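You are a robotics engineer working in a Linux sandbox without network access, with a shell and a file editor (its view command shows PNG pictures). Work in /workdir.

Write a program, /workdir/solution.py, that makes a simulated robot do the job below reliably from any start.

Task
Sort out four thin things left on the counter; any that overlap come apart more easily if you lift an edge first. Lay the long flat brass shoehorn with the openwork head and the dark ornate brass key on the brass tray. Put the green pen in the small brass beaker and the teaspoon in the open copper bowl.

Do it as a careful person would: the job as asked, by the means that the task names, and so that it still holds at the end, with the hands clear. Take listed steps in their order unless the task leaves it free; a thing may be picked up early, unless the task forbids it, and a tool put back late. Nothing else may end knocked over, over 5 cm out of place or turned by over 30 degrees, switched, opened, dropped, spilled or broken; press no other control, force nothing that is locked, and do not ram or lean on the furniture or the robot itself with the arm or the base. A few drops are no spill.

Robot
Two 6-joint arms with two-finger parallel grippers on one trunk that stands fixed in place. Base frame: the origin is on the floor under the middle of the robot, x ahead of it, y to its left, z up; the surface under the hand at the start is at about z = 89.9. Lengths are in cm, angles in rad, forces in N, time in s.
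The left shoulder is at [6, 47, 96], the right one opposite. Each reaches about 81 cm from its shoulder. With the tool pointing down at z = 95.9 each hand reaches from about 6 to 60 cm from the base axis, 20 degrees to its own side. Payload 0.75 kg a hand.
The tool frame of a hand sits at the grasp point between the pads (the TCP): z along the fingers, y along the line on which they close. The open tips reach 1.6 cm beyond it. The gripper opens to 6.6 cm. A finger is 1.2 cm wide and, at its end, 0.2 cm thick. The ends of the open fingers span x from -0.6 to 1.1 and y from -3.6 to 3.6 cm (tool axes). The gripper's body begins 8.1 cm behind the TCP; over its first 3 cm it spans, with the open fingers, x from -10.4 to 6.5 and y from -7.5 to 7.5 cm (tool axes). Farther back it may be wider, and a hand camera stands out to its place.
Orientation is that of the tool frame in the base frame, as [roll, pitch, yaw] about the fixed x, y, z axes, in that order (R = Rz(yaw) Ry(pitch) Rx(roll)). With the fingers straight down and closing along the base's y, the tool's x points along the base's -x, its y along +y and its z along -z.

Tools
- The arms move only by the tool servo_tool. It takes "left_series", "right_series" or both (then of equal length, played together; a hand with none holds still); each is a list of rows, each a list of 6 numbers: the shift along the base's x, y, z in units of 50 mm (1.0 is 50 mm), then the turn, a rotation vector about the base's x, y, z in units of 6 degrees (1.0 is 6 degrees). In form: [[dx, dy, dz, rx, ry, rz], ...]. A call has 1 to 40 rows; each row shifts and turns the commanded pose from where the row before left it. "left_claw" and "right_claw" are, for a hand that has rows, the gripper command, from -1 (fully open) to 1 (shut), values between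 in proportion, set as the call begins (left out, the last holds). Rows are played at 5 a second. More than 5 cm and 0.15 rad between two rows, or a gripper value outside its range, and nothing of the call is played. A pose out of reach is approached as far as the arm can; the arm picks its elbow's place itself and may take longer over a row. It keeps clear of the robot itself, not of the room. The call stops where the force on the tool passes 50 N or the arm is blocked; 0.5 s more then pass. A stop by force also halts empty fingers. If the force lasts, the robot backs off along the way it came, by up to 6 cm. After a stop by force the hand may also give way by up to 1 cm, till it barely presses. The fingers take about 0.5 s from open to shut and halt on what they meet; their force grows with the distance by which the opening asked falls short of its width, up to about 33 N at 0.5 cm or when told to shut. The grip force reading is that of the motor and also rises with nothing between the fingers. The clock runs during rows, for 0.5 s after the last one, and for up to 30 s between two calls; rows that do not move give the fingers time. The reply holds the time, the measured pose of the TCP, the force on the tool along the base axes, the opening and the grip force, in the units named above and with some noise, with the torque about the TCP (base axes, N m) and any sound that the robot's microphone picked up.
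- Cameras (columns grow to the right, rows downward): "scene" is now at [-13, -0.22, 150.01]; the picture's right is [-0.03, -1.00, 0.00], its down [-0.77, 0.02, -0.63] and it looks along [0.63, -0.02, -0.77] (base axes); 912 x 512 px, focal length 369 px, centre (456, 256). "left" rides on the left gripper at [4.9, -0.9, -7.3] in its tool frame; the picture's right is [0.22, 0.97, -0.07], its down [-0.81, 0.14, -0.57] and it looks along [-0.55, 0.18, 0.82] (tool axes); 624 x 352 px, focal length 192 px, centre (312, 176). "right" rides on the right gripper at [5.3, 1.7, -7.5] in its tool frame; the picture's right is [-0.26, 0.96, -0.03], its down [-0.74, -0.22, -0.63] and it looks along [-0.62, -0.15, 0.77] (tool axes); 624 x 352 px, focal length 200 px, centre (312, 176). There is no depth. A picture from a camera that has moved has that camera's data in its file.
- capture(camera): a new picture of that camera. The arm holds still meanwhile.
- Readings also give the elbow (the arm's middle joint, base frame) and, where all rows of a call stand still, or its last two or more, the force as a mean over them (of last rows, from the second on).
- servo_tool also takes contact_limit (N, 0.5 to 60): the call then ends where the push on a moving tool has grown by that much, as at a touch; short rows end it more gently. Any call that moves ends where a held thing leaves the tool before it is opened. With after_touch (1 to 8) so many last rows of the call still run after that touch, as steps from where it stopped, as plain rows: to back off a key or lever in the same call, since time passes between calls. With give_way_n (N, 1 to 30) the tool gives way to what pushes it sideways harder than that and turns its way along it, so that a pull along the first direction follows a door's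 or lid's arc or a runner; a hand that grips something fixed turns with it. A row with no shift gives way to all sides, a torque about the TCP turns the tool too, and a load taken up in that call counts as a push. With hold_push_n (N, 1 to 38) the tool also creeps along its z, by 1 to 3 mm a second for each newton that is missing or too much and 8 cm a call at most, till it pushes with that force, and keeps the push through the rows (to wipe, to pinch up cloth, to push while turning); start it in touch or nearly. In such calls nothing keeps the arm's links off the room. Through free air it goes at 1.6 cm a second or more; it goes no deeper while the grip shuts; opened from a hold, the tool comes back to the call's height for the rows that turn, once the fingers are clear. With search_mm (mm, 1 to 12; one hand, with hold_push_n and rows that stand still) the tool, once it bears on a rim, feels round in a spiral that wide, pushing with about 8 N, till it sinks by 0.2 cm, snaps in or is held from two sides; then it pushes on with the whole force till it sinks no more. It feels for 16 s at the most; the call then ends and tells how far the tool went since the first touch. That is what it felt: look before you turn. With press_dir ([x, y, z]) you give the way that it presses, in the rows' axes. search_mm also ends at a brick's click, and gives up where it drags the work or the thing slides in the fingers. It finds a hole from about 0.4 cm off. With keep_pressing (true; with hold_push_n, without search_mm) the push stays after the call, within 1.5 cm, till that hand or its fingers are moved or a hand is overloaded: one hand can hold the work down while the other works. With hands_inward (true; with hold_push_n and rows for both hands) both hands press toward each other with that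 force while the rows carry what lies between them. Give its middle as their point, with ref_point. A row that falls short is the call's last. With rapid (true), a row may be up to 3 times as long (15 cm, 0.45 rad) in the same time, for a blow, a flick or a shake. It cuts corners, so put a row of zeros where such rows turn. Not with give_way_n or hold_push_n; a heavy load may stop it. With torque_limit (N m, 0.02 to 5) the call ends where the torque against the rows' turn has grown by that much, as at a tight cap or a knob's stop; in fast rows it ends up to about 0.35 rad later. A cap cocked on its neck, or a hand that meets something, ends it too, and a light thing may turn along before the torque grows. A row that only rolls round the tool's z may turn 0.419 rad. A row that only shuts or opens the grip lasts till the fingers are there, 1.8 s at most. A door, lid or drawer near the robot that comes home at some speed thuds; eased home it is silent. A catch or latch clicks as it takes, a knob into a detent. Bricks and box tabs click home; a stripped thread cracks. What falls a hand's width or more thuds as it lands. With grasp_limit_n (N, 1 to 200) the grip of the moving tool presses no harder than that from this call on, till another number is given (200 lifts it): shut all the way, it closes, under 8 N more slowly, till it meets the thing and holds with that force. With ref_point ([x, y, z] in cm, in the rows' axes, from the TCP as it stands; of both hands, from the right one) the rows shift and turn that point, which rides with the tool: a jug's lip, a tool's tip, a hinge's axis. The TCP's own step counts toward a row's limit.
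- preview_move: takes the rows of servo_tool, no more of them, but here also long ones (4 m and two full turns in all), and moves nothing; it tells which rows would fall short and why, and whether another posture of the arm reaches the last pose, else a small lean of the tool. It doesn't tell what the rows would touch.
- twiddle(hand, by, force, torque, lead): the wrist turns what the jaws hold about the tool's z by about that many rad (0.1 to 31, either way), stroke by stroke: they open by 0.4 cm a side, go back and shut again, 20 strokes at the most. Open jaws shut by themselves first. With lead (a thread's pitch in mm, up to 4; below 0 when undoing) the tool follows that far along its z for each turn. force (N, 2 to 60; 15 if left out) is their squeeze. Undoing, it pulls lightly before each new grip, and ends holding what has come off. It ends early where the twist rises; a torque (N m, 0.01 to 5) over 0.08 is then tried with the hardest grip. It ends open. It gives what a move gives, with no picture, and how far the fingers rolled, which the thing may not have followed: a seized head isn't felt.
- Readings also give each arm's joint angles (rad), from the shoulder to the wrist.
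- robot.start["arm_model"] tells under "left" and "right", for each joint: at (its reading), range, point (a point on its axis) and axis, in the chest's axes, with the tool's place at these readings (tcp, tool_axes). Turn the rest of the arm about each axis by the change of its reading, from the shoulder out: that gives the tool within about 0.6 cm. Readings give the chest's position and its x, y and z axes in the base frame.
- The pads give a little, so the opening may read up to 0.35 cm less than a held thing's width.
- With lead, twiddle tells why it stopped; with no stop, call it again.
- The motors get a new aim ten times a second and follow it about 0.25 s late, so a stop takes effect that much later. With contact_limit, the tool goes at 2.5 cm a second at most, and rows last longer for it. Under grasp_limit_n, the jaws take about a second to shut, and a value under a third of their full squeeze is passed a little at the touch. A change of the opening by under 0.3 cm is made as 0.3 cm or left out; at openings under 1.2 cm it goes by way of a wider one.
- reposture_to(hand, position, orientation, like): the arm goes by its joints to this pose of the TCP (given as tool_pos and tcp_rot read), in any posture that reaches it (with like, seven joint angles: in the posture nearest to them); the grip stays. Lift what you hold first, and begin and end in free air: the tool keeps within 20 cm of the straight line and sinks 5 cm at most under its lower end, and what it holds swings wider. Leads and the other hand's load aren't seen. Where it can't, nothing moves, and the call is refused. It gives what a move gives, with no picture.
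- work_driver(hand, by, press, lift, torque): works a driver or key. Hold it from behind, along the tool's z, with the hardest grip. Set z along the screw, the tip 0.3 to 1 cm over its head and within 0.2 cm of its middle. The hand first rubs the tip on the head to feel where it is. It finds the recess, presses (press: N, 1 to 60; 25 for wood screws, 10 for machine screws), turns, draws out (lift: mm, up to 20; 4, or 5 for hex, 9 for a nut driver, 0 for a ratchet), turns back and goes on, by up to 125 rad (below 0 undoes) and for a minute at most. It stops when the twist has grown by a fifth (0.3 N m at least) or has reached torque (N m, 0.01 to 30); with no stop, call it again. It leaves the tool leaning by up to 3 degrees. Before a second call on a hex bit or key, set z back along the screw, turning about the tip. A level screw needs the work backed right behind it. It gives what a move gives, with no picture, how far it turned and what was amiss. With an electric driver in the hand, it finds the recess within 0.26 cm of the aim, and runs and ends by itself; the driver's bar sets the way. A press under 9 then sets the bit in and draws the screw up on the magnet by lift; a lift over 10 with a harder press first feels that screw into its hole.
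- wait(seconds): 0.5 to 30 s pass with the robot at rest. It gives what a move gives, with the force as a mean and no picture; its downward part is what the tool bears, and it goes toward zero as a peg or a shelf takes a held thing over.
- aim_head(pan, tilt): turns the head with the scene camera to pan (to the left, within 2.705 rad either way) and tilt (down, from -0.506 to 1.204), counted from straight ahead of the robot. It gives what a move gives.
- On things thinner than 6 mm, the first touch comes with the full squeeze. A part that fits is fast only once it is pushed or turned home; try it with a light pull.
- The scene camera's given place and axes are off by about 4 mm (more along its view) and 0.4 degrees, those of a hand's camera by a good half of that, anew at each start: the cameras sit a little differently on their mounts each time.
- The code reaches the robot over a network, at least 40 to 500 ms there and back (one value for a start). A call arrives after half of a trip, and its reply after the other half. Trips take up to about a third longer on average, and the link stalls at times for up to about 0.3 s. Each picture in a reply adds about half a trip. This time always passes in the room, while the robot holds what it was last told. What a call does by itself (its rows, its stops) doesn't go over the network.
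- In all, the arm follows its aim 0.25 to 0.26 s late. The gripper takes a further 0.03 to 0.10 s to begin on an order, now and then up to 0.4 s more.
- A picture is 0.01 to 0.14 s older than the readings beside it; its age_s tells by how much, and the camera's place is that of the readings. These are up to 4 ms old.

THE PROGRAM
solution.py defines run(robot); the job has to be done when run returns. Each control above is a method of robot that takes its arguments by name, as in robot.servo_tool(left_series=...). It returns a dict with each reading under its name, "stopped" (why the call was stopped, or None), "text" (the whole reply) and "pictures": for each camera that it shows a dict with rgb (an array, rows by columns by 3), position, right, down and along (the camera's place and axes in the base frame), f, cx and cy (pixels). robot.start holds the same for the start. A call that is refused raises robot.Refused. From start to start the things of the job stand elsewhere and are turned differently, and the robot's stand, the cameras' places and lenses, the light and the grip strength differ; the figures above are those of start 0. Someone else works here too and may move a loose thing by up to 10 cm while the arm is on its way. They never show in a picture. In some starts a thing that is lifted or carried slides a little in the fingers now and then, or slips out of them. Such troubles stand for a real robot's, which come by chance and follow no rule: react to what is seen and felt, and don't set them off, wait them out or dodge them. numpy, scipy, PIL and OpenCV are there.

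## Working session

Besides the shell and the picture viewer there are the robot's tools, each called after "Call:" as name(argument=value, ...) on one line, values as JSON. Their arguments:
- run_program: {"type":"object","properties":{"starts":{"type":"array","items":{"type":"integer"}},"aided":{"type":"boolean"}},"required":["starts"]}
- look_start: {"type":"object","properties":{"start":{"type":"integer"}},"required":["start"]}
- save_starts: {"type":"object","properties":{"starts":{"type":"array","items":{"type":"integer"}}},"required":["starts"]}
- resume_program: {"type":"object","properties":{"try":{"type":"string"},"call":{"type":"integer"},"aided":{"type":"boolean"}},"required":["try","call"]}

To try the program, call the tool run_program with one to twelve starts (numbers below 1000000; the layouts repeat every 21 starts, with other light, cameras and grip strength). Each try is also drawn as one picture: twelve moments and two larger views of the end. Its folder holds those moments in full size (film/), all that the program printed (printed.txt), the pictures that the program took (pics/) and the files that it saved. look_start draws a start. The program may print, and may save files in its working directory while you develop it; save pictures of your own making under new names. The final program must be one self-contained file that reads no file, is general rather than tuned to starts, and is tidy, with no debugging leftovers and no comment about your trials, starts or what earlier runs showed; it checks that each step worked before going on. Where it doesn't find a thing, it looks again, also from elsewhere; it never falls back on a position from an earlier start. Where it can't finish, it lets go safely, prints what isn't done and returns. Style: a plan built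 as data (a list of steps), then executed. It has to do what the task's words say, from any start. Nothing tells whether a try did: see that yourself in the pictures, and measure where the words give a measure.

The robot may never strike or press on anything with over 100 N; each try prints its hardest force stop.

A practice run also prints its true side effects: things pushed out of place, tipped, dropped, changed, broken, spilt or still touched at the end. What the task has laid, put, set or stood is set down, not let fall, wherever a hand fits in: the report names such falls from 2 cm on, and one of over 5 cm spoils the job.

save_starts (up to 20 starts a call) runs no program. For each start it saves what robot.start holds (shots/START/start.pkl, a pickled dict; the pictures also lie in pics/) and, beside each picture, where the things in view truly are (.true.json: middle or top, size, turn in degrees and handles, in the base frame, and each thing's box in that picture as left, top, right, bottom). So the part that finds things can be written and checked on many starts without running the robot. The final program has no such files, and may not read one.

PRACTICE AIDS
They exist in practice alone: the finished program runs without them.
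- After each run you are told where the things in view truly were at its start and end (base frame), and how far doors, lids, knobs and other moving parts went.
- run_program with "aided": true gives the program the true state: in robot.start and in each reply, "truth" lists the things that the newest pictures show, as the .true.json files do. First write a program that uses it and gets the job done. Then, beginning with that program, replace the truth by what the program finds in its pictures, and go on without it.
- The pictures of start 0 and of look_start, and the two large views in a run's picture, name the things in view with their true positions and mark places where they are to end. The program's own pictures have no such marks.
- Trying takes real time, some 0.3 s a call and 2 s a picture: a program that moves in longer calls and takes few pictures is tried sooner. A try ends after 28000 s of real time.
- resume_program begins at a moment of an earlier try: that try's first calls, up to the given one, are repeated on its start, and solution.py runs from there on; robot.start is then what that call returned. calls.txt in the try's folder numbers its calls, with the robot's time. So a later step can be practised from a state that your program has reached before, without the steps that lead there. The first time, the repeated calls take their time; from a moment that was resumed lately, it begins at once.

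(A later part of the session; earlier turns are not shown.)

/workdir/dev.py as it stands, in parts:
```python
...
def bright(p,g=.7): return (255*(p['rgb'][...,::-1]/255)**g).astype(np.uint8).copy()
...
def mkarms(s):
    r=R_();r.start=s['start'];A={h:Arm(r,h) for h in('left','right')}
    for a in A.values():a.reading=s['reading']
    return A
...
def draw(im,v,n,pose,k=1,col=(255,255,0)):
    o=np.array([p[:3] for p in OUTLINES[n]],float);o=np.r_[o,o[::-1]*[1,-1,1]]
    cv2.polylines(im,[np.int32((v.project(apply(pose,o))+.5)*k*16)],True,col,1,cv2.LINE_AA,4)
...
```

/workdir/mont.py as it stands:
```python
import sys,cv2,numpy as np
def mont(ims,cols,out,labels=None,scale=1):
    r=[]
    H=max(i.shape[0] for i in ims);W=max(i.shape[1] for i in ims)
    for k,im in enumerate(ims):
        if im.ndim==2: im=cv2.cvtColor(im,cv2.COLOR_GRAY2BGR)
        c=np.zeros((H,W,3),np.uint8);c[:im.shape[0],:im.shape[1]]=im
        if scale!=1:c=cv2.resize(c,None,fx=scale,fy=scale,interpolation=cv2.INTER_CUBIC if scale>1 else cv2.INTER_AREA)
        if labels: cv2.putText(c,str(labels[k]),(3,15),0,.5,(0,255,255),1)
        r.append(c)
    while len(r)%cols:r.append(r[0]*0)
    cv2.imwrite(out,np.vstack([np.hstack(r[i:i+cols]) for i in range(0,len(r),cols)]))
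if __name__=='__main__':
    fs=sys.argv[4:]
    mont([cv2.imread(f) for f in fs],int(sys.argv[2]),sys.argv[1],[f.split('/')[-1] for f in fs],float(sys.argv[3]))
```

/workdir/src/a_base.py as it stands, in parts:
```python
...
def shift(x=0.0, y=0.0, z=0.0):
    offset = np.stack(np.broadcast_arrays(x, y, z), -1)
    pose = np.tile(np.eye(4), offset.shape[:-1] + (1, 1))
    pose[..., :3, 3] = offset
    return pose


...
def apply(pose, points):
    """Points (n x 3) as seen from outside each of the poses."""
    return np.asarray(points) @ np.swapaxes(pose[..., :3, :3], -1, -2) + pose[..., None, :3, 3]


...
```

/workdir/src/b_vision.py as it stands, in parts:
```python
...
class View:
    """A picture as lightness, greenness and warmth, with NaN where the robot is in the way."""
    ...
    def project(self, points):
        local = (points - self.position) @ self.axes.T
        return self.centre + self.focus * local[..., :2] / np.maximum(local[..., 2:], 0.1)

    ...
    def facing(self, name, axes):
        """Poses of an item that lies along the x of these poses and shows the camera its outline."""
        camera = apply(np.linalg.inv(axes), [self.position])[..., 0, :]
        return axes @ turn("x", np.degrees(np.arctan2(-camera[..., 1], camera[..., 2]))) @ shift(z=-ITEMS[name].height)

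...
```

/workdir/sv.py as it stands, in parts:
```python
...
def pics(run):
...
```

```bash
cd /workdir && cat src/e_job.py; cat src/z_spy.py; cat mk.sh
```

```text
# ---------------------------------------------------------------- the job

ROUGH_LEVEL = 90.0
MOST_ATTEMPTS = 8
EMPTY = 0.06  # the opening of jaws that have shut on nothing
PLACES = dict(PLAN)
PLAINEST_FIRST = ["pen", "key", "shoehorn", "teaspoon"]
# The least score of a thing that is expected there, of one found by searching, and of one that overrules the first.
FAINT, CLEAR, STRONG = 0.15, 0.25, 0.42
IN_VESSEL = {"beaker": 0.09, "bowl": 0.22}


@contextmanager
def noted(action):
    """Prints a setback in an action and goes on."""
    try:
        yield
    except Setback as setback:
        print(f"{action}: {setback}")


class Job:
    def __init__(self, robot):
        self.robot = robot
        self.arms = [Arm(robot, side) for side in ("left", "right")]
        self.world = World(ROUGH_LEVEL, robot.start["pictures"]["scene"]["position"])
        self.scene_offset = np.zeros(3)
        self.last_known = {}
        self.delivered = set()
        self.misses = {name: [] for name in ITEMS}
        self.failed_grasps = {name: [] for name in ITEMS}
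        self.held = self.route = None
        self.level_is_felt = False

    def scene_view(self):
        view = View(self.robot.capture(camera="scene")["pictures"]["scene"], self.scene_offset)
        for arm in self.arms:
            centres, radii = arm.outline(arm.pose, arm.opening)
            view.hide_balls(centres, radii + 1.3)
        return view

    def hand_view(self, arm):
        view = View(self.robot.capture(camera=arm.side)["pictures"][arm.side])
        view.hide_fingers(arm)
        return view

    def views(self):
        """Pictures of the counter: from the head, then from each hand held high over it."""
        yield self.scene_view()
        for arm in self.arms:
            with noted("Looking with a hand"):
                self.travel(arm, arm.lookout)
            view = self.hand_view(arm)
            self.tidy_up()
            yield view

    def survey(self, steps):
        """Finds everything anew, looking from elsewhere while a thing of these steps is missing."""
        world = self.world
        poses, filled = {}, set()
        for view in self.views():
            self.read(view, poses, filled)
            world.poses.update(poses)
            if all(step.place in poses and (step.item in poses or step.place in filled) for step in steps):
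                break
        world.poses, world.filled = poses, filled

    def read(self, view, poses, filled):
        """Adds what a view shows to the poses and to the vessels that hold their item."""
        for name in LANDMARKS:
            match = view.find(name, self.world.level)
            if match.score > CLEAR:
                poses.setdefault(name, match.pose)
        inside = {}
        for item, place in PLAN:
            if place in WALLS and place in poses and item in self.delivered:
                match = view.find_in_vessel(item, place, poses[place])
                if match.score > IN_VESSEL[place]:
                    inside[item] = match.pose
        for name, pose in [*poses.items(), *inside.items()]:
            view.hide_thing(name, pose)
        for item in PLAINEST_FIRST:
            if item in poses or PLACES[item] in filled:
                continue
            match = self.best_sighting(view, item, poses.get("tray"))
            if match.score > (STRONG if item in inside else CLEAR):
                poses[item] = self.last_known[item] = match.pose
                view.hide_thing(item, match.pose)
            elif item in inside:
                filled.add(PLACES[item])

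    def best_sighting(self, view, name, tray):
        """The best match of an item: rather near where it was, and not where the hand twice saw nothing."""
        view, level, last = copy.deepcopy(view), self.world.level, self.last_known.get(name)
        for first, second in zip(self.misses[name], self.misses[name][1:]):
            if apart(first, second) < 2:
                view.hide_thing(name, second @ np.diag([1.2, 2, 1, 1]))
        matches = [view.find(name, level)]
        if tray is not None:
            score, pose = view.find_on_tray(name, tray)
            expected = name in self.delivered and PLACES[name] == "tray" and lies_on_tray(name, pose, tray)
            matches.append(Match(score + 0.15 * (expected and score > CLEAR), pose))
        if last is None:
            return best(matches)
        matches.append(view.find_around(name, shift(*last[:2, 3], level)))
        return best(Match(score - 0.15 * (apart(pose, last) > 14), pose) for score, pose in matches)

    def is_done(self, step):
        poses = self.world.poses
        if step.place != "tray":
            return step.place in self.world.filled
        return step.item in poses and "tray" in poses and lies_on_tray(step.item, poses[step.item], poses["tray"])

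    def travel(self, arm, goal):
        if self.held:
            load = item_balls(self.held)
            load[:, :3] = apply(np.linalg.inv(self.route.grasp), load[:, :3])
            arm.follow(plan_path(self.world, arm, goal, arm.opening, load))
        else:
            arm.follow(plan_path(self.world, arm, goal, FULL_OPENING), FULL_OPENING)

    def clear_view(self):
        for arm in self.arms:
            with noted(f"Clearing the view of the {arm.side} hand"):
                arm.move(arm.rest, stride=3)
        self.robot.aim_head(pan=0.0, tilt=0.8)

    def feel_level(self):
        """Feels for the counter's height at a free place between the things."""
        world = self.world
        world.mark_ground()
        poses = shift(*world.ground.T, world.level + FINGERTIP) @ DOWN
        crowding = excess(6, world.room(poses[:, :3, 3])) ** 2
        costs = np.array([crowding + tool_costs(world, arm, poses, HOVER, FULL_OPENING)
                          + np.abs(length(arm.wrist(poses)) - 48) / 10 for arm in self.arms])
        if not np.isfinite(costs).any():
            raise Setback("there is no free place to feel for the counter")
        side, index = np.unravel_index(costs.argmin(), costs.shape)
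        arm = self.arms[side]
        self.travel(arm, shift(z=5) @ poses[index])
        arm.set_opening(0.6)
        if not any(arm.lower_to(shift(z=-depth) @ poses[index], reserve=2.0) for depth in (0, 3)):
            raise Setback("the counter is not to be felt")
        world.level, self.level_is_felt = arm.height - FINGERTIP, True

    def sight(self, name, reach, least):
        """Finds an item with the hand's camera, near where it was; gives the tool pose that takes it."""
        route, expected = self.route, self.world.poses[name]
        expected = shift(z=min(route.arm.height - (expected @ route.grasp)[2, 3], 0)) @ expected
        match = self.hand_view(route.arm).find_close(name, expected, reach, route.grip.x)
        if match.score < least:
            self.misses[name].append(expected)
            raise Setback("it is not where it was seen")
        x, y, _ = apply(match.pose, [[route.grip.x, 0, 0]])[0]
        self.world.poses[name] = shift(x, y, expected[2, 3]) @ turn("z", heading(match.pose)) @ shift(-route.grip.x)
        goal = self.world.poses[name] @ route.grasp
        if apart(goal, route.arm.within_reach(goal)) > 0:
            raise Setback("it lies out of reach for this grasp")
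        return goal

    def straddle(self, name):
        """Lowers the open fingers to the surface on either side of an item, steering by the hand's camera."""
        arm, grip = self.route.arm, self.route.grip
        goal = self.sight(name, (4, 3), CLEAR)
        arm.move(arm.within_reach(shift(*HOVER) @ goal), grip.opening, stride=1)
        for _ in range(3):
            arm.lower_to(shift(z=1.6) @ self.sight(name, (3, 2.5), FAINT))
            goal = self.sight(name, (1.5, 1.5), FAINT)
            if arm.height > goal[2, 3] + 0.8 or apart(goal, arm.pose) < 0.8:
                arm.aim(goal, arm.command[2, 3])
                arm.lower_to(goal, reserve=1.0)
                goal = self.sight(name, (1.5, 1.5), FAINT)
                along, across, _ = apply(np.linalg.inv(arm.pose), [goal[:3, 3]])[0]
                if abs(along) < 0.8 and abs(across) < (grip.opening - ITEMS[name].width) / 2:
                    return
            arm.lift_off(2.5)
        self.failed_grasps[name].append(self.route.grasp)
        raise Setback("the fingers did not get round it")

    def calibrate(self, name, seen):
        """Shifts what the scene camera has found so that its match of an item agrees with the hand's."""
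        poses = self.world.poses
        error = ((poses[name] - seen.pose) @ [self.route.grip.x, 0, 0, 1])[:3] * [1, 1, 0]
        if seen.score > CLEAR and length(self.scene_offset + error) < 3:
            self.scene_offset += error
            poses.update({other: shift(*error) @ poses[other] for other in poses.keys() - {name}})

    def check_hold(self):
        opening = self.route.arm.opening
        if not EMPTY < opening < ITEMS[self.held].width + 0.6:
            self.failed_grasps[self.held].append(self.route.grasp)
            raise Setback("it sits badly in the fingers" if opening > EMPTY else "it is not between the fingers")

    def take(self, name):
        arm, pose = self.route.arm, self.world.poses[name]
        self.travel(arm, arm.within_reach(pose @ self.route.grasp @ shift(z=-10), 59))
        seen = self.scene_view().find_close(name, pose, (4, 3), self.route.grip.x)
        self.straddle(name)
        self.calibrate(name, seen)
        self.route = plan_spot(self.world, self.route, name, self.route.place)
        self.held = name
        self.delivered.discard(name)
        arm.set_opening(0)
        self.check_hold()
        arm.lift_off(3)
        self.check_hold()

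    def has_moved(self, place, lowered):
        """Checks a place with the scene camera, past the arm, and notes where it has gone."""
        if place == "counter":
            return False
        view, known = self.scene_view(), self.world.poses[place]
        match, still = view.find(place, self.world.level), view.scores(place, known[None])[0]
        way = apart(match.pose, known)
        if way > 1 + 2 * lowered and match.score > max(CLEAR, still + 0.1) + 0.15 * lowered:
            self.world.relocate(place, match.pose)
            return True
        if way > 2 and still < FAINT and not lowered:
            raise Setback(f"the {place} is no longer to be seen")
        return False

    def bring(self):
        """Carries the held item over its spot and lowers it, following the place if that is moved."""
        arm, place = self.route.arm, self.route.place
        for _ in range(4):
            goal = self.route.spot @ self.route.grasp
            above = shift(*self.route.entry) @ goal
            self.travel(arm, above)
            arm.rise_to(above)
            self.check_hold()
            if not self.has_moved(place, lowered=False):
                arm.lower_to(goal)
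                if not self.has_moved(place, lowered=True) and arm.height < goal[2, 3] + 2.5:
                    return
                arm.lift_off(above[2, 3] - arm.height)
            self.route = plan_spot(self.world, self.route, self.held, place)
        raise Setback(f"it can't be lowered to its place at the {place}")

    def let_go(self):
        """Opens the fingers, and notes whether the item was last over its place."""
        arm, name = self.route.arm, self.held
        place = PLACES[name]
        last = arm.pose @ np.linalg.inv(self.route.grasp)
        if apart(last, self.world.poses[place]) < (WALLS[place][-1][0] + 1 if place in WALLS else 10):
            self.delivered.add(name)
        self.last_known[name], self.held = last, None
        arm.set_opening(min(max(release_opening(name), arm.opening + 0.8), FULL_OPENING))

    def set_aside(self):
        """Lays the held item on the counter, or else on whatever is under it."""
        arm, floor = self.route.arm, self.world.level + FINGERTIP
        if arm.opening > EMPTY and arm.height > floor + 1.5:
            try:
                self.route = plan_spot(self.world, self.route, self.held, "counter")
                self.bring()
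            except Setback:
                with noted(f"Setting the {self.held} down"):
                    if arm.opening > EMPTY:
                        arm.lower_to(shift(z=floor - arm.height) @ arm.pose)
        self.let_go()

    def park(self, arm):
        """Draws the empty hand out along its fingers and takes it to its rest."""
        level = abs(arm.pose[2, 2]) < 0.8 and arm.height > self.world.level + 4
        if level:
            arm.heave(1.5)
            arm.move(arm.command @ shift(z=-2), max(arm.opening, 2.5), stride=1)
        arm.lift_off(1.5 if level else 3)
        arm.move(arm.within_reach(shift(z=2) @ arm.command @ shift(z=-4), 59.5), stride=1)
        self.world.filled |= {place for item, place in PLAN if item in self.delivered}
        self.travel(arm, arm.rest)

    def carry_out(self, step):
        missing = [name for name in step if name not in self.world.poses]
        if missing:
            raise Setback(f"the {missing[0]} is not to be seen")
        self.route = plan_route(self.world, self.arms, step, self.failed_grasps[step.item])
        self.take(step.item)
        self.bring()
        self.let_go()

    def tidy_up(self):
        """Sets down whatever is still held and takes the hands clear."""
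        for _ in range(3):
            with noted("Taking the hands clear"):
                if self.held:
                    self.set_aside()
                for arm in self.arms:
                    if apart(arm.command, arm.rest) > 3:
                        self.park(arm)
                return

    def execute(self, plan):
        """Works through the plan; a fresh look after each attempt tells which step is the first not yet done."""
        attempts = Counter()
        while True:
            pending = [step for step in plan if attempts[step] < MOST_ATTEMPTS]
            self.survey(pending)
            step = next((step for step in pending if not self.is_done(step)), None)
            if step is None:
                return
            attempts[step] += 1
            with noted(f"The {step.item}"):
                if not self.level_is_felt:
                    self.feel_level()
                    self.tidy_up()
                    self.survey(pending)
                self.carry_out(step)
            self.tidy_up()


def run(robot):
    job = Job(robot)
    job.clear_view()
    job.execute(PLAN)
    for step in PLAN:
        print(f"{'Done' if job.is_done(step) else 'Not done'}: {step.item} to the {step.place}")


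# ================= development only
import pickle, traceback, time as _time
np.set_printoptions(precision=2, suppress=True, linewidth=200)
NAMES={'brass big key':'key','brass shoehorn':'shoehorn','pen':'pen','teaspoon':'teaspoon','brass beaker':'beaker','copper weighing bowl':'bowl','tarnished brass tray':'tray'}
LOG=[]
TRUTH={}
def note(tag,**k): LOG.append(('note',tag,k))
class Spy:
    def __init__(s,robot):
        s._r=robot; s.start=robot.start; s.Refused=robot.Refused; s._log('start',{},robot.start)
    def _log(s,name,k,r):
        q=dict(r); q['pictures']={c:{**p,'rgb':cv2.imencode('.png',p['rgb'])[1]} for c,p in r['pictures'].items()}
        for t in r.get('truth',[]):
            if t['name'] in NAMES: TRUTH[NAMES[t['name']]]=t
        LOG.append((name,k,q))
    def __getattr__(s,name):
        def f(**k):
            r=getattr(s._r,name)(**k); s._log(name,k,r); return r
        return f
def _wrap(name):
    f=getattr(Job,name)
    def state(j,a):
        r=j.route
        return dict(args=[x for x in a if isinstance(x,(str,bool,float))],level=j.world.level,poses=dict(j.world.poses),filled=set(j.world.filled),held=j.held,off=j.scene_offset.copy(),
                    route=r and dict(cost=r.cost,side=r.arm.side,gx=r.grip.x,grasp=r.grasp,place=r.place,spot=r.spot,sag=r.arm.sag))
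    def g(j,*a,**k):
        note('>'+name,**state(j,a))
        try: r=f(j,*a,**k)
        except Setback as e: note('!'+name,why=str(e),**state(j,a)); raise
        note('<'+name,**state(j,a))
        if name=='check_hold' or name=='has_moved' and k.get('lowered'): j.robot.capture(camera=j.route.arm.side)
        return r
    setattr(Job,name,g)
if 'Job' in globals():
    for _n in('survey','straddle','take','bring','let_go','park','sight','has_moved','check_hold'): _wrap(_n)
    def _wv(name):
        f=getattr(View,name)
        def g(v,*a,**k):
            m=f(v,*a,**k); note('='+name,name=a[0],score=m.score,pose=m.pose); return m
        setattr(View,name,g)
    for _n in('find','find_on_tray','find_in_vessel','find_close','find_around'):
        if hasattr(View,_n): _wv(_n)
_run=run
def run(robot):
    try: _run(Spy(robot))
    except Exception: print(traceback.format_exc())
    finally: pickle.dump(LOG,open('log.pkl','wb'))
cat src/a_base.py src/c_arm.py src/b_vision.py src/d_plan.py src/e_job.py $1 > solution.py; python3 -c "import solution"; wc -l solution.py
```

```bash
cd /workdir && cat t17.py; echo ------; cat mock.py; echo ------; cat ed.py; echo -----; cat t15.py; echo -----; cat rep.py; ls; ls runs 2>/dev/null | head -30
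```

```text
from sv import *
ims=[];ls=[]
for a in sys.argv[1:]:
    for d in sorted(glob.glob('runs/%03d_*'%int(a))):
        run=a+'.'+d.split('start')[1]
        for n,s in pics(run).items():
            st=s['state']
            if not st or st['held']!='pen' or s['cam']!='scene': continue
            ro=st['route'];As=mkarms(s);A=As[ro['side']];pose=A.pose@np.linalg.inv(ro['grasp']);t=s['truth']['pen']
            if pose[2,3]<st['level']+13: continue
            v=View(s['pic'],st.get('off',0))
            for b in As.values(): c,r=b.outline(b.pose,b.opening);v.hide_balls(c,r+1.3)
            m=v.find_held('pen',pose)
            ray=pose[:3,3]-v.position;R=turn('z',-np.degrees(np.arctan2(ray[1],ray[0])))[:3,:3]
            c0=apply(pose,[[0,0,.5]])[0];tr=t['centre']-np.r_[s['truth']['beaker']['centre'][:2],lev(s)]+st['poses']['beaker'][:3,3]-c0
            e=R@(apply(m.pose,[[0,0,.5]])[0]-c0);tip=R@(apply(m.pose,[[6,0,.5]])-apply(pose,[[6,0,.5]]))[0]
            print('%6s %.2f hand %4.0f true %s est %s tip %s'%(run,m.score,np.degrees(np.arctan2(*(R@A.pose[:3,2])[1::-1])),(R@tr).round(1),e[1:].round(1),tip[1:].round(1)))
            im=cv2.resize(bright(s['pic']),None,fx=2,fy=2,interpolation=cv2.INTER_CUBIC);draw(im,v,'pen',m.pose,2,(255,0,255))
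            u,w=np.int32(v.project(c0)*2);ims.append(im[w-70:w+130,u-60:u+60]);ls.append(run)
print(t.keys());mont(ims,12,'tmp/z.png',ls)
------
"""logic smoke test: ideal arms, truth for vision.  mock.py START [slip] [move] [blind] [stop]"""
import sys,pickle,json,numpy as np,types,time
S=types.ModuleType('S');exec(''.join(open(f'src/{f}.py').read() for f in('a_base','c_arm','b_vision','d_plan','e_job')),S.__dict__)
from dev import startshot,tpose,lev,Rot,shift,turn,apply,length,heading
class Mock:
    class Refused(Exception): pass
    def __init__(m,n,flags):
        s=startshot(n);m.start=s['start'];m.lev=lev(s);m.P={k:tpose(s,k) for k in s['truth']};m.P['counter edge']=shift(22,0,m.lev)
        m.flags=flags;m.rng=np.random.default_rng(n);m.n=0;m.held=None;m.inside={};m.w=dict(left=6.6,right=6.6)
        m.cmd={h:S.Arm(m,h).pose for h in m.w};m.at=dict(m.cmd)
    def reply(m,stopped=None):
        r=dict(stopped=stopped,text='',pictures={});m.n+=1;assert m.n<6000
        for h in m.w: r.update({h+'_tool_pos':m.at[h][:3,3],h+'_tcp_rot':Rot.from_matrix(m.at[h][:3,:3]).as_euler('xyz'),h+'_gripper_width':m.w[h],h+'_wrist_force':[0,0,12*(m.at[h]-m.cmd[h])[2,3]]})
        return r
    def drop(m):
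        n=m.held[0];p=m.P[n];m.held=None
        for v in S.WALLS:
            if S.apart(p,m.P[v])<S.WALLS[v][-1][0]: m.inside[n]=v;return
        m.P[n]=shift(*p[:2,3],m.lev+.4*S.lies_on_tray(n,p,m.P['tray']))@turn('z',heading(p))
    def servo_tool(m,**k):
        h='left' if 'left_series' in k else 'right';rows=np.array(k[h+'_series']);assert len(rows)<=40 and np.isfinite(rows).all()
        stop='stop' in m.flags and m.rng.random()<.02
        for r in rows[:len(rows)//2] if stop else rows:
            assert length(r[:3])<=1 and length(r[3:])*6<8.59
            c=m.cmd[h].copy();c[:3,3]+=5*r[:3];c[:3,:3]=Rot.from_rotvec(6*r[3:],degrees=True).as_matrix()@c[:3,:3];m.cmd[h]=c
        low=apply(m.cmd[h],[(x,y*m.w[h]/2,1.6) for x in(-.35,.85) for y in(-1,1)])[:,2].min()
        m.at[h]=shift(z=max(m.lev-low,0))@m.cmd[h]
        if stop: m.cmd[h]=m.at[h]
        if h+'_claw' in k:
            assert -1<=k[h+'_claw']<=1
            w=(1-k[h+'_claw'])*3.3
            if m.held and m.held[1]==h:
                if w>m.w[h]: m.drop();m.w[h]=w
            else:
                m.w[h]=w
                for n in S.ITEMS:
                    q=apply(np.linalg.inv(m.P[n])@m.at[h],[(0,0,1.4)])[0]
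                    if w<.1 and abs(q[0])<4 and abs(q[1])<1.3 and q[2]<1.5: m.held=(n,h,np.linalg.inv(m.at[h])@m.P[n]);m.w[h]=S.ITEMS[n].width
        if m.held and m.held[1]==h:
            if 'slide' in m.flags and m.rng.random()<.15: m.held=(*m.held[:2],m.held[2]@shift(m.rng.uniform(-1,1))@turn('y',m.rng.uniform(-8,8)))
            m.P[m.held[0]]=m.at[h]@m.held[2]
            if 'slip' in m.flags and m.rng.random()<.08: print('  [slip %s]'%m.held[0]);m.drop();m.w[h]=0
        if 'move' in m.flags and len(rows)>8 and m.rng.random()<.25:
            n=m.rng.choice([n for n in m.P if n not in('counter edge',*m.inside,*m.inside.values(),m.held and m.held[0])]);m.P[n]=shift(*m.rng.uniform(-5,5,2))@m.P[n];print('  [move %s]'%n)
        return m.reply('force' if stop else None)
    def aim_head(m,**k): return m.reply()
    def capture(m,camera):
        p=dict(m.start['pictures'][camera]);m.cam=camera
        if camera!='scene':
            d=m.at[camera]@np.linalg.inv(S.Arm(m,camera).pose);p['position']=apply(d,[p['position']])[0]
            for a in('right','down','along'): p[a]=d[:3,:3]@p[a]
        return dict(m.reply(),pictures={camera:p})
def go(n,flags):
    m=Mock(n,flags);M=S.Match;V=S.View
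    ok=lambda n: n not in m.inside and not('blind' in flags and m.cam=='scene' and n=='pen') and not('gone' in flags and n=='bowl') and 'dark' not in flags
    V.find=lambda v,n,l: M(.5*ok(n),m.P[n])
    V.find_around=lambda v,n,p: M(.5*ok(n)*(S.apart(p,m.P[n])<12),m.P[n])
    V.find_on_tray=lambda v,n,t: M(.4*ok(n)*S.lies_on_tray(n,m.P[n],t),m.P[n])
    V.find_close=lambda v,n,p,r,x: M(.5*(S.apart(p,m.P[n])<r[0]+.5),m.P[n])
    V.find_in_vessel=lambda v,n,w,p: M(.3*(m.inside.get(n)==w),m.P[n])
    V.find_held=lambda v,n,p,*a: M(.5*bool(m.held),m.P[n])
    V.scores=lambda v,n,p: .5*(S.apart(p,m.P[n])<1.5)
    t=time.time();print('== start',n,flags);S.run(m)
    print('  calls',m.n,'inside',m.inside,[round(float(S.tray_overhang(k,m.P[k],m.P['tray'])),1) for k in('shoehorn','key')],'%.0fs'%(time.time()-t))
if __name__=='__main__':
    for a in sys.argv[1:]:
        n,*f=a.split(',');go(int(n),f)
------
def sub(p,*pairs):
    s=open(p).read()
    for a,b in pairs:
        assert s.count(a)==1,(p,a,s.count(a))
        s=s.replace(a,b)
    open(p,'w').write(s)
def cut(p,a,b,new):
    s=open(p).read();i=s.index(a);j=s.index(b,i) if b else len(s)
    open(p,'w').write(s[:i]+new+s[j:])
-----
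"""planner coverage when things are moved"""
from dev import *
import sys
rng=np.random.default_rng(1);N=int(sys.argv[1]);fails=Counter();tot=Counter();det=Counter();ex={}
def pts(n,p):
    if n in ITEMS: b=item_balls(n);return apply(p,b[:,:3])[:,:2],b[:,3]
    if n in WALLS: return p[None,:2,3],np.array([WALLS[n][-1][0]])
    g=np.column_stack(combinations(np.arange(-12,12.1,2),np.arange(-8,8.1,2),[0]));return apply(p,g)[:,:2],np.ones(len(g))
def free(P,n):
    a,ra=pts(n,P[n])
    if (a[:,0]+ra).max()>P['tray0'][0,3]+11 or a[:,0].min()<P['counter edge'][0,3]+1: return False
    return all((length(a[:,None]-b)-ra[:,None]-rb).min()>.3 for m in P if m not in(n,'counter edge','tray0') for b,rb in [pts(m,P[m])])
for st in range(20):
    s=startshot(st);A=list(mkarms(s).values());P0={k:tpose(s,k) for k in s['truth']}
    P0['counter edge']=mkview(s).find('counter edge',lev(s)).pose
    W=World(lev(s),s['pic']['position']);W.poses=dict(P0);W.mark_ground();line='%2d'%st
    for step in PLAN:
        W.poses=dict(P0);r=plan_route(W,A,step,[]);g=P0[step.item]@r.grasp
        line+=' | %s>%s %.1f g%+.0f l%+3.0f c%+3.0f s%+.0f t%2.0f'%(r.arm.side[0],r.place[:2],r.cost,r.grip.x,np.degrees(np.arcsin(g[2,0])),np.degrees(np.arcsin(g[2,1])),r.grasp[0,0],np.degrees(np.arcsin(abs(r.spot[2,0]))))
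        for n in step:
            for i in range(N):
                for _ in range(200):
                    a=rng.uniform(0,6.28);P=dict(P0);P[n]=shift(*rng.uniform(4,10)*np.array([np.cos(a),np.sin(a)]))@P0[n]@turn('z',rng.uniform(-20,20))
                    if free(dict(P,tray0=P0['tray']),n):break
                else: continue
                W.poses=P;key=(step.item,n);tot[key]+=1
                try: det[key]+=plan_route(W,A,step,[]).place=='counter'
                except Setback: fails[key]+=1;ex.setdefault(key,[]).append((st,*P[n][:2,3].round().astype(int).tolist(),int(heading(P[n]))))
        if step.place=='tray': P0[step.item]=shift(*r.spot[:2,3],lev(s))@turn('z',heading(r.spot))
        else: del P0[step.item];W.filled.add(step.place)
    if len(sys.argv)>2: print(line)
for k in tot: print(k,tot[k],'fail',fails[k],'detour',det[k],ex.get(k,[])[:8])
-----
from dev import *
import sys
def rep(run,verbose=True):
    L=loadlog(run);T={};q=None;line='';fs={};n=-1;sl=[]
    def tp(nm):
        t=T[nm];return shift(*t['centre'][:2],0)@turn('z',t['yaw']+{'shoehorn':-90,'key':90}.get(nm,0))
    print('==',run);first=True;ws=[]
    for name,k,r in L:
        if name!='note':
            n+=1
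            if 'time' in r:q=r
            for t in r.get('truth',[]):
                if t['name'] in NAMES:T[NAMES[t['name']]]=t
            continue
        ro=r.get('route');h=ro and ro['side']
        if h: P=shift(*q[h+'_tool_pos']);P[:3,:3]=Rot.from_euler('xyz',q[h+'_tcp_rot']).as_matrix();w=q[h+'_gripper_width']
        if k=='>survey': fs=[]
        if k[0]=='=' and k!='=find_close': fs.append('%s%s%.2f'%('' if k in('=find_around','=find_on_tray') else ' '+r['name'][:2],{'=find':'','=find_on_tray':'T','=find_in_vessel':'V','=find_around':'A'}[k],r['score']))
        if k=='<survey':
            e={m:(p-tp(m))[:2,3] for m,p in r['poses'].items() if m in T}
            if line: print(line)
            line='';print(' #%d t%.0f'%(n,q['time']),''.join(fs).replace('0.','.'),*([' lev %.2f'%(r['level']-T['beaker']['foot_top_z'][0]),np.median(list(e.values()),0)] if e else []),*['BAD %s %s'%(m,v) for m,v in e.items() if length(v)>2.2])
        if k=='>take':
            it=r['args'][0];g=r['poses'][it]@ro['grasp'];line='   %s %s>%s c%.1f g%.1f l%.0f c%.0f s%+.0f|'%(it,h[0],ro['place'],ro['cost'],ro['gx'],np.degrees(np.arcsin(g[2,0])),np.degrees(np.arcsin(g[2,1])),ro['grasp'][0,0]);C={m:tp(m) for m in FLOORS if m in T}
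        if k in('sight','=find_close'): line+=' %.2f'%r['score']
        if k=='<straddle': line+=' e%s'%(np.linalg.inv(P)@r['poses'][it]@ro['grasp'])[:3,3].round(1)
        if k=='<take': line+=' w%.2f off%s'%(w,r.get('off',np.zeros(3))[:2].round(1))
        if k=='=find' : last=r
        if k=='>has_moved': known=r['poses'].get(r['args'][0],np.eye(4))
        if k=='<has_moved': line+=' m%.2f/%.1f'%(last['score'],length((last['pose']-known)[:2,3]))
        if k=='<bring':
            line+=' down dz%.1f sag%.1f w%.2f'%(P[2,3]-(ro['spot']@ro['grasp'])[2,3],ro['sag'],w)
            if T and ro['place'] in T: line+=' err%s'%(np.array(T[it]['centre'])-apply(ro['spot'],[[0,0,ITEMS[it].height]])[0]+np.r_[(r['poses'][ro['place']]-tp(ro['place']))[:2,3],0]).round(1)
        if k[0]=='!' and k!='!sight' and k!='!straddle': line+=' !!%s t%.0f %s'%(k,q['time'],r['why'][:64].split(': ')[-1])
        if k=='<park' and line and T: line+=' '+' '.join('%s moved %s'%(m,(tp(m)-C[m])[:2,3]) for m in C if length((tp(m)-C[m])[:2,3])>.35)
    if line: print(line)
if __name__=='__main__':
    for a in sys.argv[1:]:
        for r in ([a] if '.' in a else [a+'.'+d.split('start')[1] for d in sorted(glob.glob('runs/%03d_*'%int(a)))]): rep(r)
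dev.py
ed.py
mk.sh
mock.py
mont.py
pics
probe_head.txt
rep.py
runs
shots
solution.py
src
start0
sv.py
t1.py
t10.py
t11.py
t12.py
t13.py
t14.py
t15.py
t16.py
t17.py
t2.py
t3.py
t4.py
t5.py
t6.py
t7.py
t8.py
t9.py
tmp
trace.py
002_start0
003_start3
004_start0
005_start1
005_start16
005_start2
005_start3
005_start4
005_start6
008_start1
009_start1
009_start2
010_start11
010_start12
010_start5
010_start7
010_start8
010_start9
012_start10
012_start13
012_start14
012_start3
012_start4
012_start5
012_start6
012_start9
013_start15
013_start16
013_start17
013_start18
```

```bash
cd /workdir && python3 t17.py 9 10 12 13; cat sv.py; cat dev.py
```

```text
   9.1 0.22 hand -104 true [-0.2 -0.2  0.2] est [-0.1 -0.2] tip [-0.  -0.2]
   9.2 0.41 hand -103 true [-1.3 -1.  -0.9] est [-0.5 -2.6] tip [-0.1 -2.5]
 10.11 0.25 hand  -40 true [-0.1 -0.5 -0.1] est [-0.4 -0.3] tip [-0.5 -0.3]
 10.12 0.04 hand   26 true [-0.1  0.4 -1.2] est [-1.5 -1.8] tip [-0.3 -1.9]
  10.5 0.27 hand  -41 true [ 0.2  0.4 -0.8] est [ 0.6 -1.1] tip [ 0.5 -1.1]
  10.7 0.43 hand  -95 true [-1.1 -1.1 -0.1] est [-1.1 -0.7] tip [-0.9 -0.7]
  10.8 0.11 hand  -24 true [ 1.6  0.9 -1. ] est [1.2 0. ] tip [1.2 0. ]
  10.9 0.29 hand  -49 true [ 0.3 -1.3  0.4] est [-0.9  0.4] tip [-0.8  0.5]
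 12.10 0.19 hand -112 true [-0.1 -0.2 -0. ] est [ 0.1 -0.7] tip [ 0.4 -0.6]
 12.13 0.11 hand  -20 true [ 1.1 -0.2  0.1] est [ 0.5 -0.2] tip [ 0.  -0.3]
 12.14 0.29 hand -124 true [-0.4 -0.4 -0.5] est [-0.4 -1.1] tip [ 0.3 -0.7]
  12.3 0.33 hand -124 true [-1.1 -1.3 -1. ] est [-0.9 -2. ] tip [-0.6 -1.8]
  12.4 0.05 hand   36 true [0.5 0.  0.5] est [ 0.5 -2.4] tip [ 0.6 -2.4]
  12.5 0.42 hand  -56 true [-0.5 -0.9 -1. ] est [-0.6 -1.5] tip [-0.6 -1.5]
  12.6 0.08 hand   13 true [-0.2  0.2 -0.8] est [-0.6 -2.1] tip [-2.8 -1.6]
  12.9 0.13 hand  -16 true [ 0.1 -0.3 -0.1] est [ 0.8 -1.9] tip [-0.5 -1.9]
 13.15 0.29 hand  -95 true [ 0.  -0.4  0. ] est [-0.3 -0.4] tip [-0.6 -0.4]
 13.16 0.20 hand  -86 true [0.2 0.3 0.9] est [0.3 0.1] tip [0.2 0.1]
 13.17 0.12 hand  -81 true [1.8 1.4 1. ] est [1.6 1.8] tip [2.  1.8]
 13.18 0.14 hand -115 true [1.3 0.9 2. ] est [1.2 2.7] tip [1.4 2.7]
 13.19 0.01 hand    1 true [ 0.  -0.9  0.5] est [ 1.7 -1.1] tip [-0.3 -1.5]
 13.21 0.22 hand -106 true [1.2 0.2 0.8] est [0.4 1.1] tip [0.9 1.2]
 13.22 0.33 hand -106 true [-0.5 -1.  -0.1] est [-1.3 -0.4] tip [-2.4 -0.4]
 13.29 0.07 hand  -20 true [ 0.9  0.2 -1. ] est [-1.1  2.8] tip [-2.   2.7]
dict_keys(['name', 'centre', 'size', 'yaw', 'tilt', 'foot_top_z'])
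"""draw the matches that follow given calls"""
from dev import *
import sys
def pics(run):
    L=loadlog(run);n=-1;out={};cur=None;T={}
    for name,k,r in L:
        if name=='note':
            if cur and (k[0]=='=' or k=='sight'): cur['m'].append((k,r))
            if 'level' in r: st=r
            continue
        n+=1
        if name=='start': start=r;st=None
        if 'time' in r:q=r
        for t in r.get('truth',[]):
            if t['name'] in NAMES: T[NAMES[t['name']]]=t
        if name=='capture':
            p=r['pictures'][k['camera']];p['rgb']=cv2.imdecode(p['rgb'],1);cur=out[n]=dict(pic=p,cam=k['camera'],reading=q,start=start,m=[],truth=dict(T),state=st,n=n,run=run)
    return out
if __name__=='__main__':
    ims=[];ls=[]
    for a in sys.argv[1:]:
        if '.' in a: P=pics(a);run=a;continue
        s=P[max(n for n in P if n<=int(a))];v=View(s['pic']);k=2 if s["cam"]=="scene" else 1
        im=cv2.resize(bright(s['pic']),None,fx=k,fy=k,interpolation=cv2.INTER_CUBIC)
        for kk,r in s['m']:
            if r['score']>.2 or s['cam']!='scene': draw(im,v,r['name'],r['pose'],k,(255,255,0) if kk=='=find' else (255,0,255))
        ims.append(im[125*2:301*2,310*2:622*2] if s['cam']=='scene' else im);ls.append('%s #%d'%(run,s['n']))
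    mont(ims,3,'tmp/z.png',ls)
import numpy as np,cv2,pickle,json,glob
from scipy.spatial.transform import Rotation as Rot
from mont import mont
np.set_printoptions(precision=2,suppress=True,linewidth=200)
def project(p,P):
    d=np.asarray(P,float)-p['position']; z=d@p['along']
    z=np.where(z>1e-3,z,1e-3)
    return np.stack([p['cx']+p['f']*(d@p['right'])/z-.5,p['cy']+p['f']*(d@p['down'])/z-.5],-1)
def rect(p,z,x0,x1,y0,y1,res):
    xs=np.arange(x1,x0,-res);ys=np.arange(y1,y0,-res)
    X,Y=np.meshgrid(xs,ys,indexing='ij')
    uv=project(p,np.stack([X,Y,X*0+z],-1)).astype(np.float32)
    im=cv2.remap(np.ascontiguousarray(p['rgb'][...,::-1]),uv[...,0],uv[...,1],cv2.INTER_CUBIC)
    return im,(lambda q:(int(round((y1-q[1])/res)),int(round((x1-q[0])/res))))
def axis(t):
    a=t['yaw']+(-90 if t['name']=='brass shoehorn' else 90 if t['name']=='brass big key' else 0)
    L,W=(t['size'][2],t['size'][0]) if t['name'] in('brass shoehorn','brass big key') else t['size'][:2]
    return np.radians(a),L,W
def drawtruth(im,px,truth):
    for t in truth:
        if 'size' not in t: continue
        a,L,W=axis(t);u=np.array([np.cos(a),np.sin(a)]);v=np.array([-u[1],u[0]]);c=np.array(t['centre'][:2])
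        cv2.polylines(im,[np.array([px(c+i*u*L/2+j*v*W/2) for i,j in((1,1),(1,-1),(-1,-1),(-1,1))])],True,(255,255,0),1)
        cv2.line(im,px(c),px(c+u*L/2),(255,0,0),1)
def itemview(p,t,z,L,W,res=0.025,off=(0,0,0),grid=True):
    a,_,_=axis(t);a+=np.radians(off[2]);u=np.array([np.cos(a),np.sin(a),0]);v=np.array([-u[1],u[0],0]);c=np.array([*t['centre'][:2],z])+off[0]*u+off[1]*v
    U,V=np.meshgrid(np.arange(-L,L,res),np.arange(W,-W,-res))
    uv=project(p,c+U[...,None]*u+V[...,None]*v).astype(np.float32)
    im=cv2.remap(np.ascontiguousarray(p['rgb'][...,::-1]),uv[...,0],uv[...,1],cv2.INTER_CUBIC)
    if grid:
        for i in range(-int(L),int(L)+1):
            for j in range(-int(W),int(W)+1):
                cv2.circle(im,(int((i+L)/res),int((W-j)/res)),1 if i%5 or j%5 else 3,(255,255,0),-1)
    return im
NAMES={'brass big key':'key','brass shoehorn':'shoehorn','pen':'pen','teaspoon':'teaspoon','brass beaker':'beaker','copper weighing bowl':'bowl','tarnished brass tray':'tray'}
def shots(run):
    """every picture of a run with tag, readings and truth"""
    L=loadlog(run);T={};tag=('start',{});out=[]
    for name,k,r in L:
        if name=='note': tag=(k,r);continue
        if name=='start': start=r
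        if 'time' in r: q=r
        for t in r.get('truth',[]):
            if t['name'] in NAMES: T[NAMES[t['name']]]=t
        for c,p in r['pictures'].items():
            p['rgb']=cv2.imdecode(p['rgb'],1)
            out.append(dict(run=run,tag=tag[0],info=tag[1],cam=c,pic=p,reading=q,truth=dict(T),start=start))
    return out

def rundir(run):
    run=str(run)
    if '.' in run: a,b=run.split('.');return f'runs/{int(a):03d}_start{b}'
    return glob.glob(f'runs/{int(run):03d}_*')[0]
def loadlog(run): return pickle.load(open(rundir(run)+'/log.pkl','rb'))
def bright(p,g=.7): return (255*(p['rgb'][...,::-1]/255)**g).astype(np.uint8).copy()
class R_: pass
def startshot(s):
    d=pickle.load(open(f'shots/{s}/start.pkl','rb'));T={}
    for c in('left','right','scene'):
        T.update({NAMES[t['name']]:t for t in json.load(open(f'shots/{s}/pics/000_{c}.true.json'))['things'] if t['name'] in NAMES})
    return dict(run=f's{s}',tag='start',info={},cam='scene',pic=d['pictures']['scene'],reading=d,truth=T,start=d)
exec(''.join(open(f'src/{f}.py').read() for f in('a_base','c_arm','b_vision','d_plan')))
def mkarms(s):
    r=R_();r.start=s['start'];A={h:Arm(r,h) for h in('left','right')}
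    for a in A.values():a.reading=s['reading']
    return A
def tpose(s,n,z=None):
    t=s['truth'][n]
    return shift(*t['centre'][:2],lev(s) if z is None else z)@turn('z',t['yaw']+{'shoehorn':-90,'key':90}.get(n,0))
def lev(s): return s['truth']['beaker']['foot_top_z'][0]
def mkview(s):
    v=View(s['pic']);A=mkarms(s)
    if s['cam']=='scene':
        for a in A.values(): v.hide_balls(*a.outline(a.pose,a.opening))
    else: v.hide_fingers(A[s['cam']])
    return v
def draw(im,v,n,pose,k=1,col=(255,255,0)):
    o=np.array([p[:3] for p in OUTLINES[n]],float);o=np.r_[o,o[::-1]*[1,-1,1]]
    cv2.polylines(im,[np.int32((v.project(apply(pose,o))+.5)*k*16)],True,col,1,cv2.LINE_AA,4)
def wrap(a,m=360): return (a+m/2)%m-m/2
STARTS=[s for s in range(62) if s%21!=20]
def contrasts(v,n,pose):
    p,m=probes(n,v.margin(n,pose));c=v.sample(apply(pose,p.reshape(-1,3))[None]).reshape(p.shape)
    c=c.reshape(-1,2,2,3);return c[...,0,:]-c[...,1,:],p.reshape(-1,2,2,3)
def visible(v,n,pose): return np.isfinite(contrasts(v,n,pose)[0][...,0]).mean()
RUNS=['4.0','5.1','5.2','5.3','5.4','5.6','5.16']
```

```bash
cd /workdir && cat > t18.py <<'EOF'
from sv import *
out=[]
for a in sys.argv[1:]:
    for d in sorted(glob.glob('runs/%03d_*'%int(a))):
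        run=a+'.'+d.split('start')[1];cur={}
        for n,s in pics(run).items():
            st=s['state']
            if not st or st['held']!='pen': continue
            ro=st['route'];As=mkarms(s);A=As[ro['side']];pose=A.pose@np.linalg.inv(ro['grasp'])
            if pose[2,3]<st['level']+13: continue
            s['start']={k:(v if k!='pictures' else {c:{a:b for a,b in p.items() if a!='rgb'} for c,p in v.items()}) for k,v in s['start'].items()}
            s['reading']={k:v for k,v in s['reading'].items() if k!='pictures'}
            cur['scene' if s['cam']=='scene' else 'hand']=s
        if len(cur)==2: out.append(cur)
pickle.dump(out,open('tmp/penabove.pkl','wb'))
ims=[];ls=[]
for c in out:
    s=c['hand'];st=s['state'];ro=st['route'];A=mkarms(s)[ro['side']];v=View(s['pic']);im=bright(s['pic'])
    pose=A.pose@np.linalg.inv(ro['grasp'])
    draw(im,v,'pen',v.facing('pen',pose@shift(z=.5)),1,(255,0,255))
    a=np.linspace(0,6.28,30);cv2.polylines(im,[np.int32(v.project(apply(st['poses']['beaker'],np.c_[3.2*np.cos(a),3.2*np.sin(a),7.5+0*a])))],True,(255,255,0),1)
    ims.append(im[90:352,150:474]);ls.append(s['run']+ro['side'][0])
mont(ims,6,'tmp/z.png',ls)
EOF
python3 t18.py 9 10 12 13
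```

```text
(no output)
```

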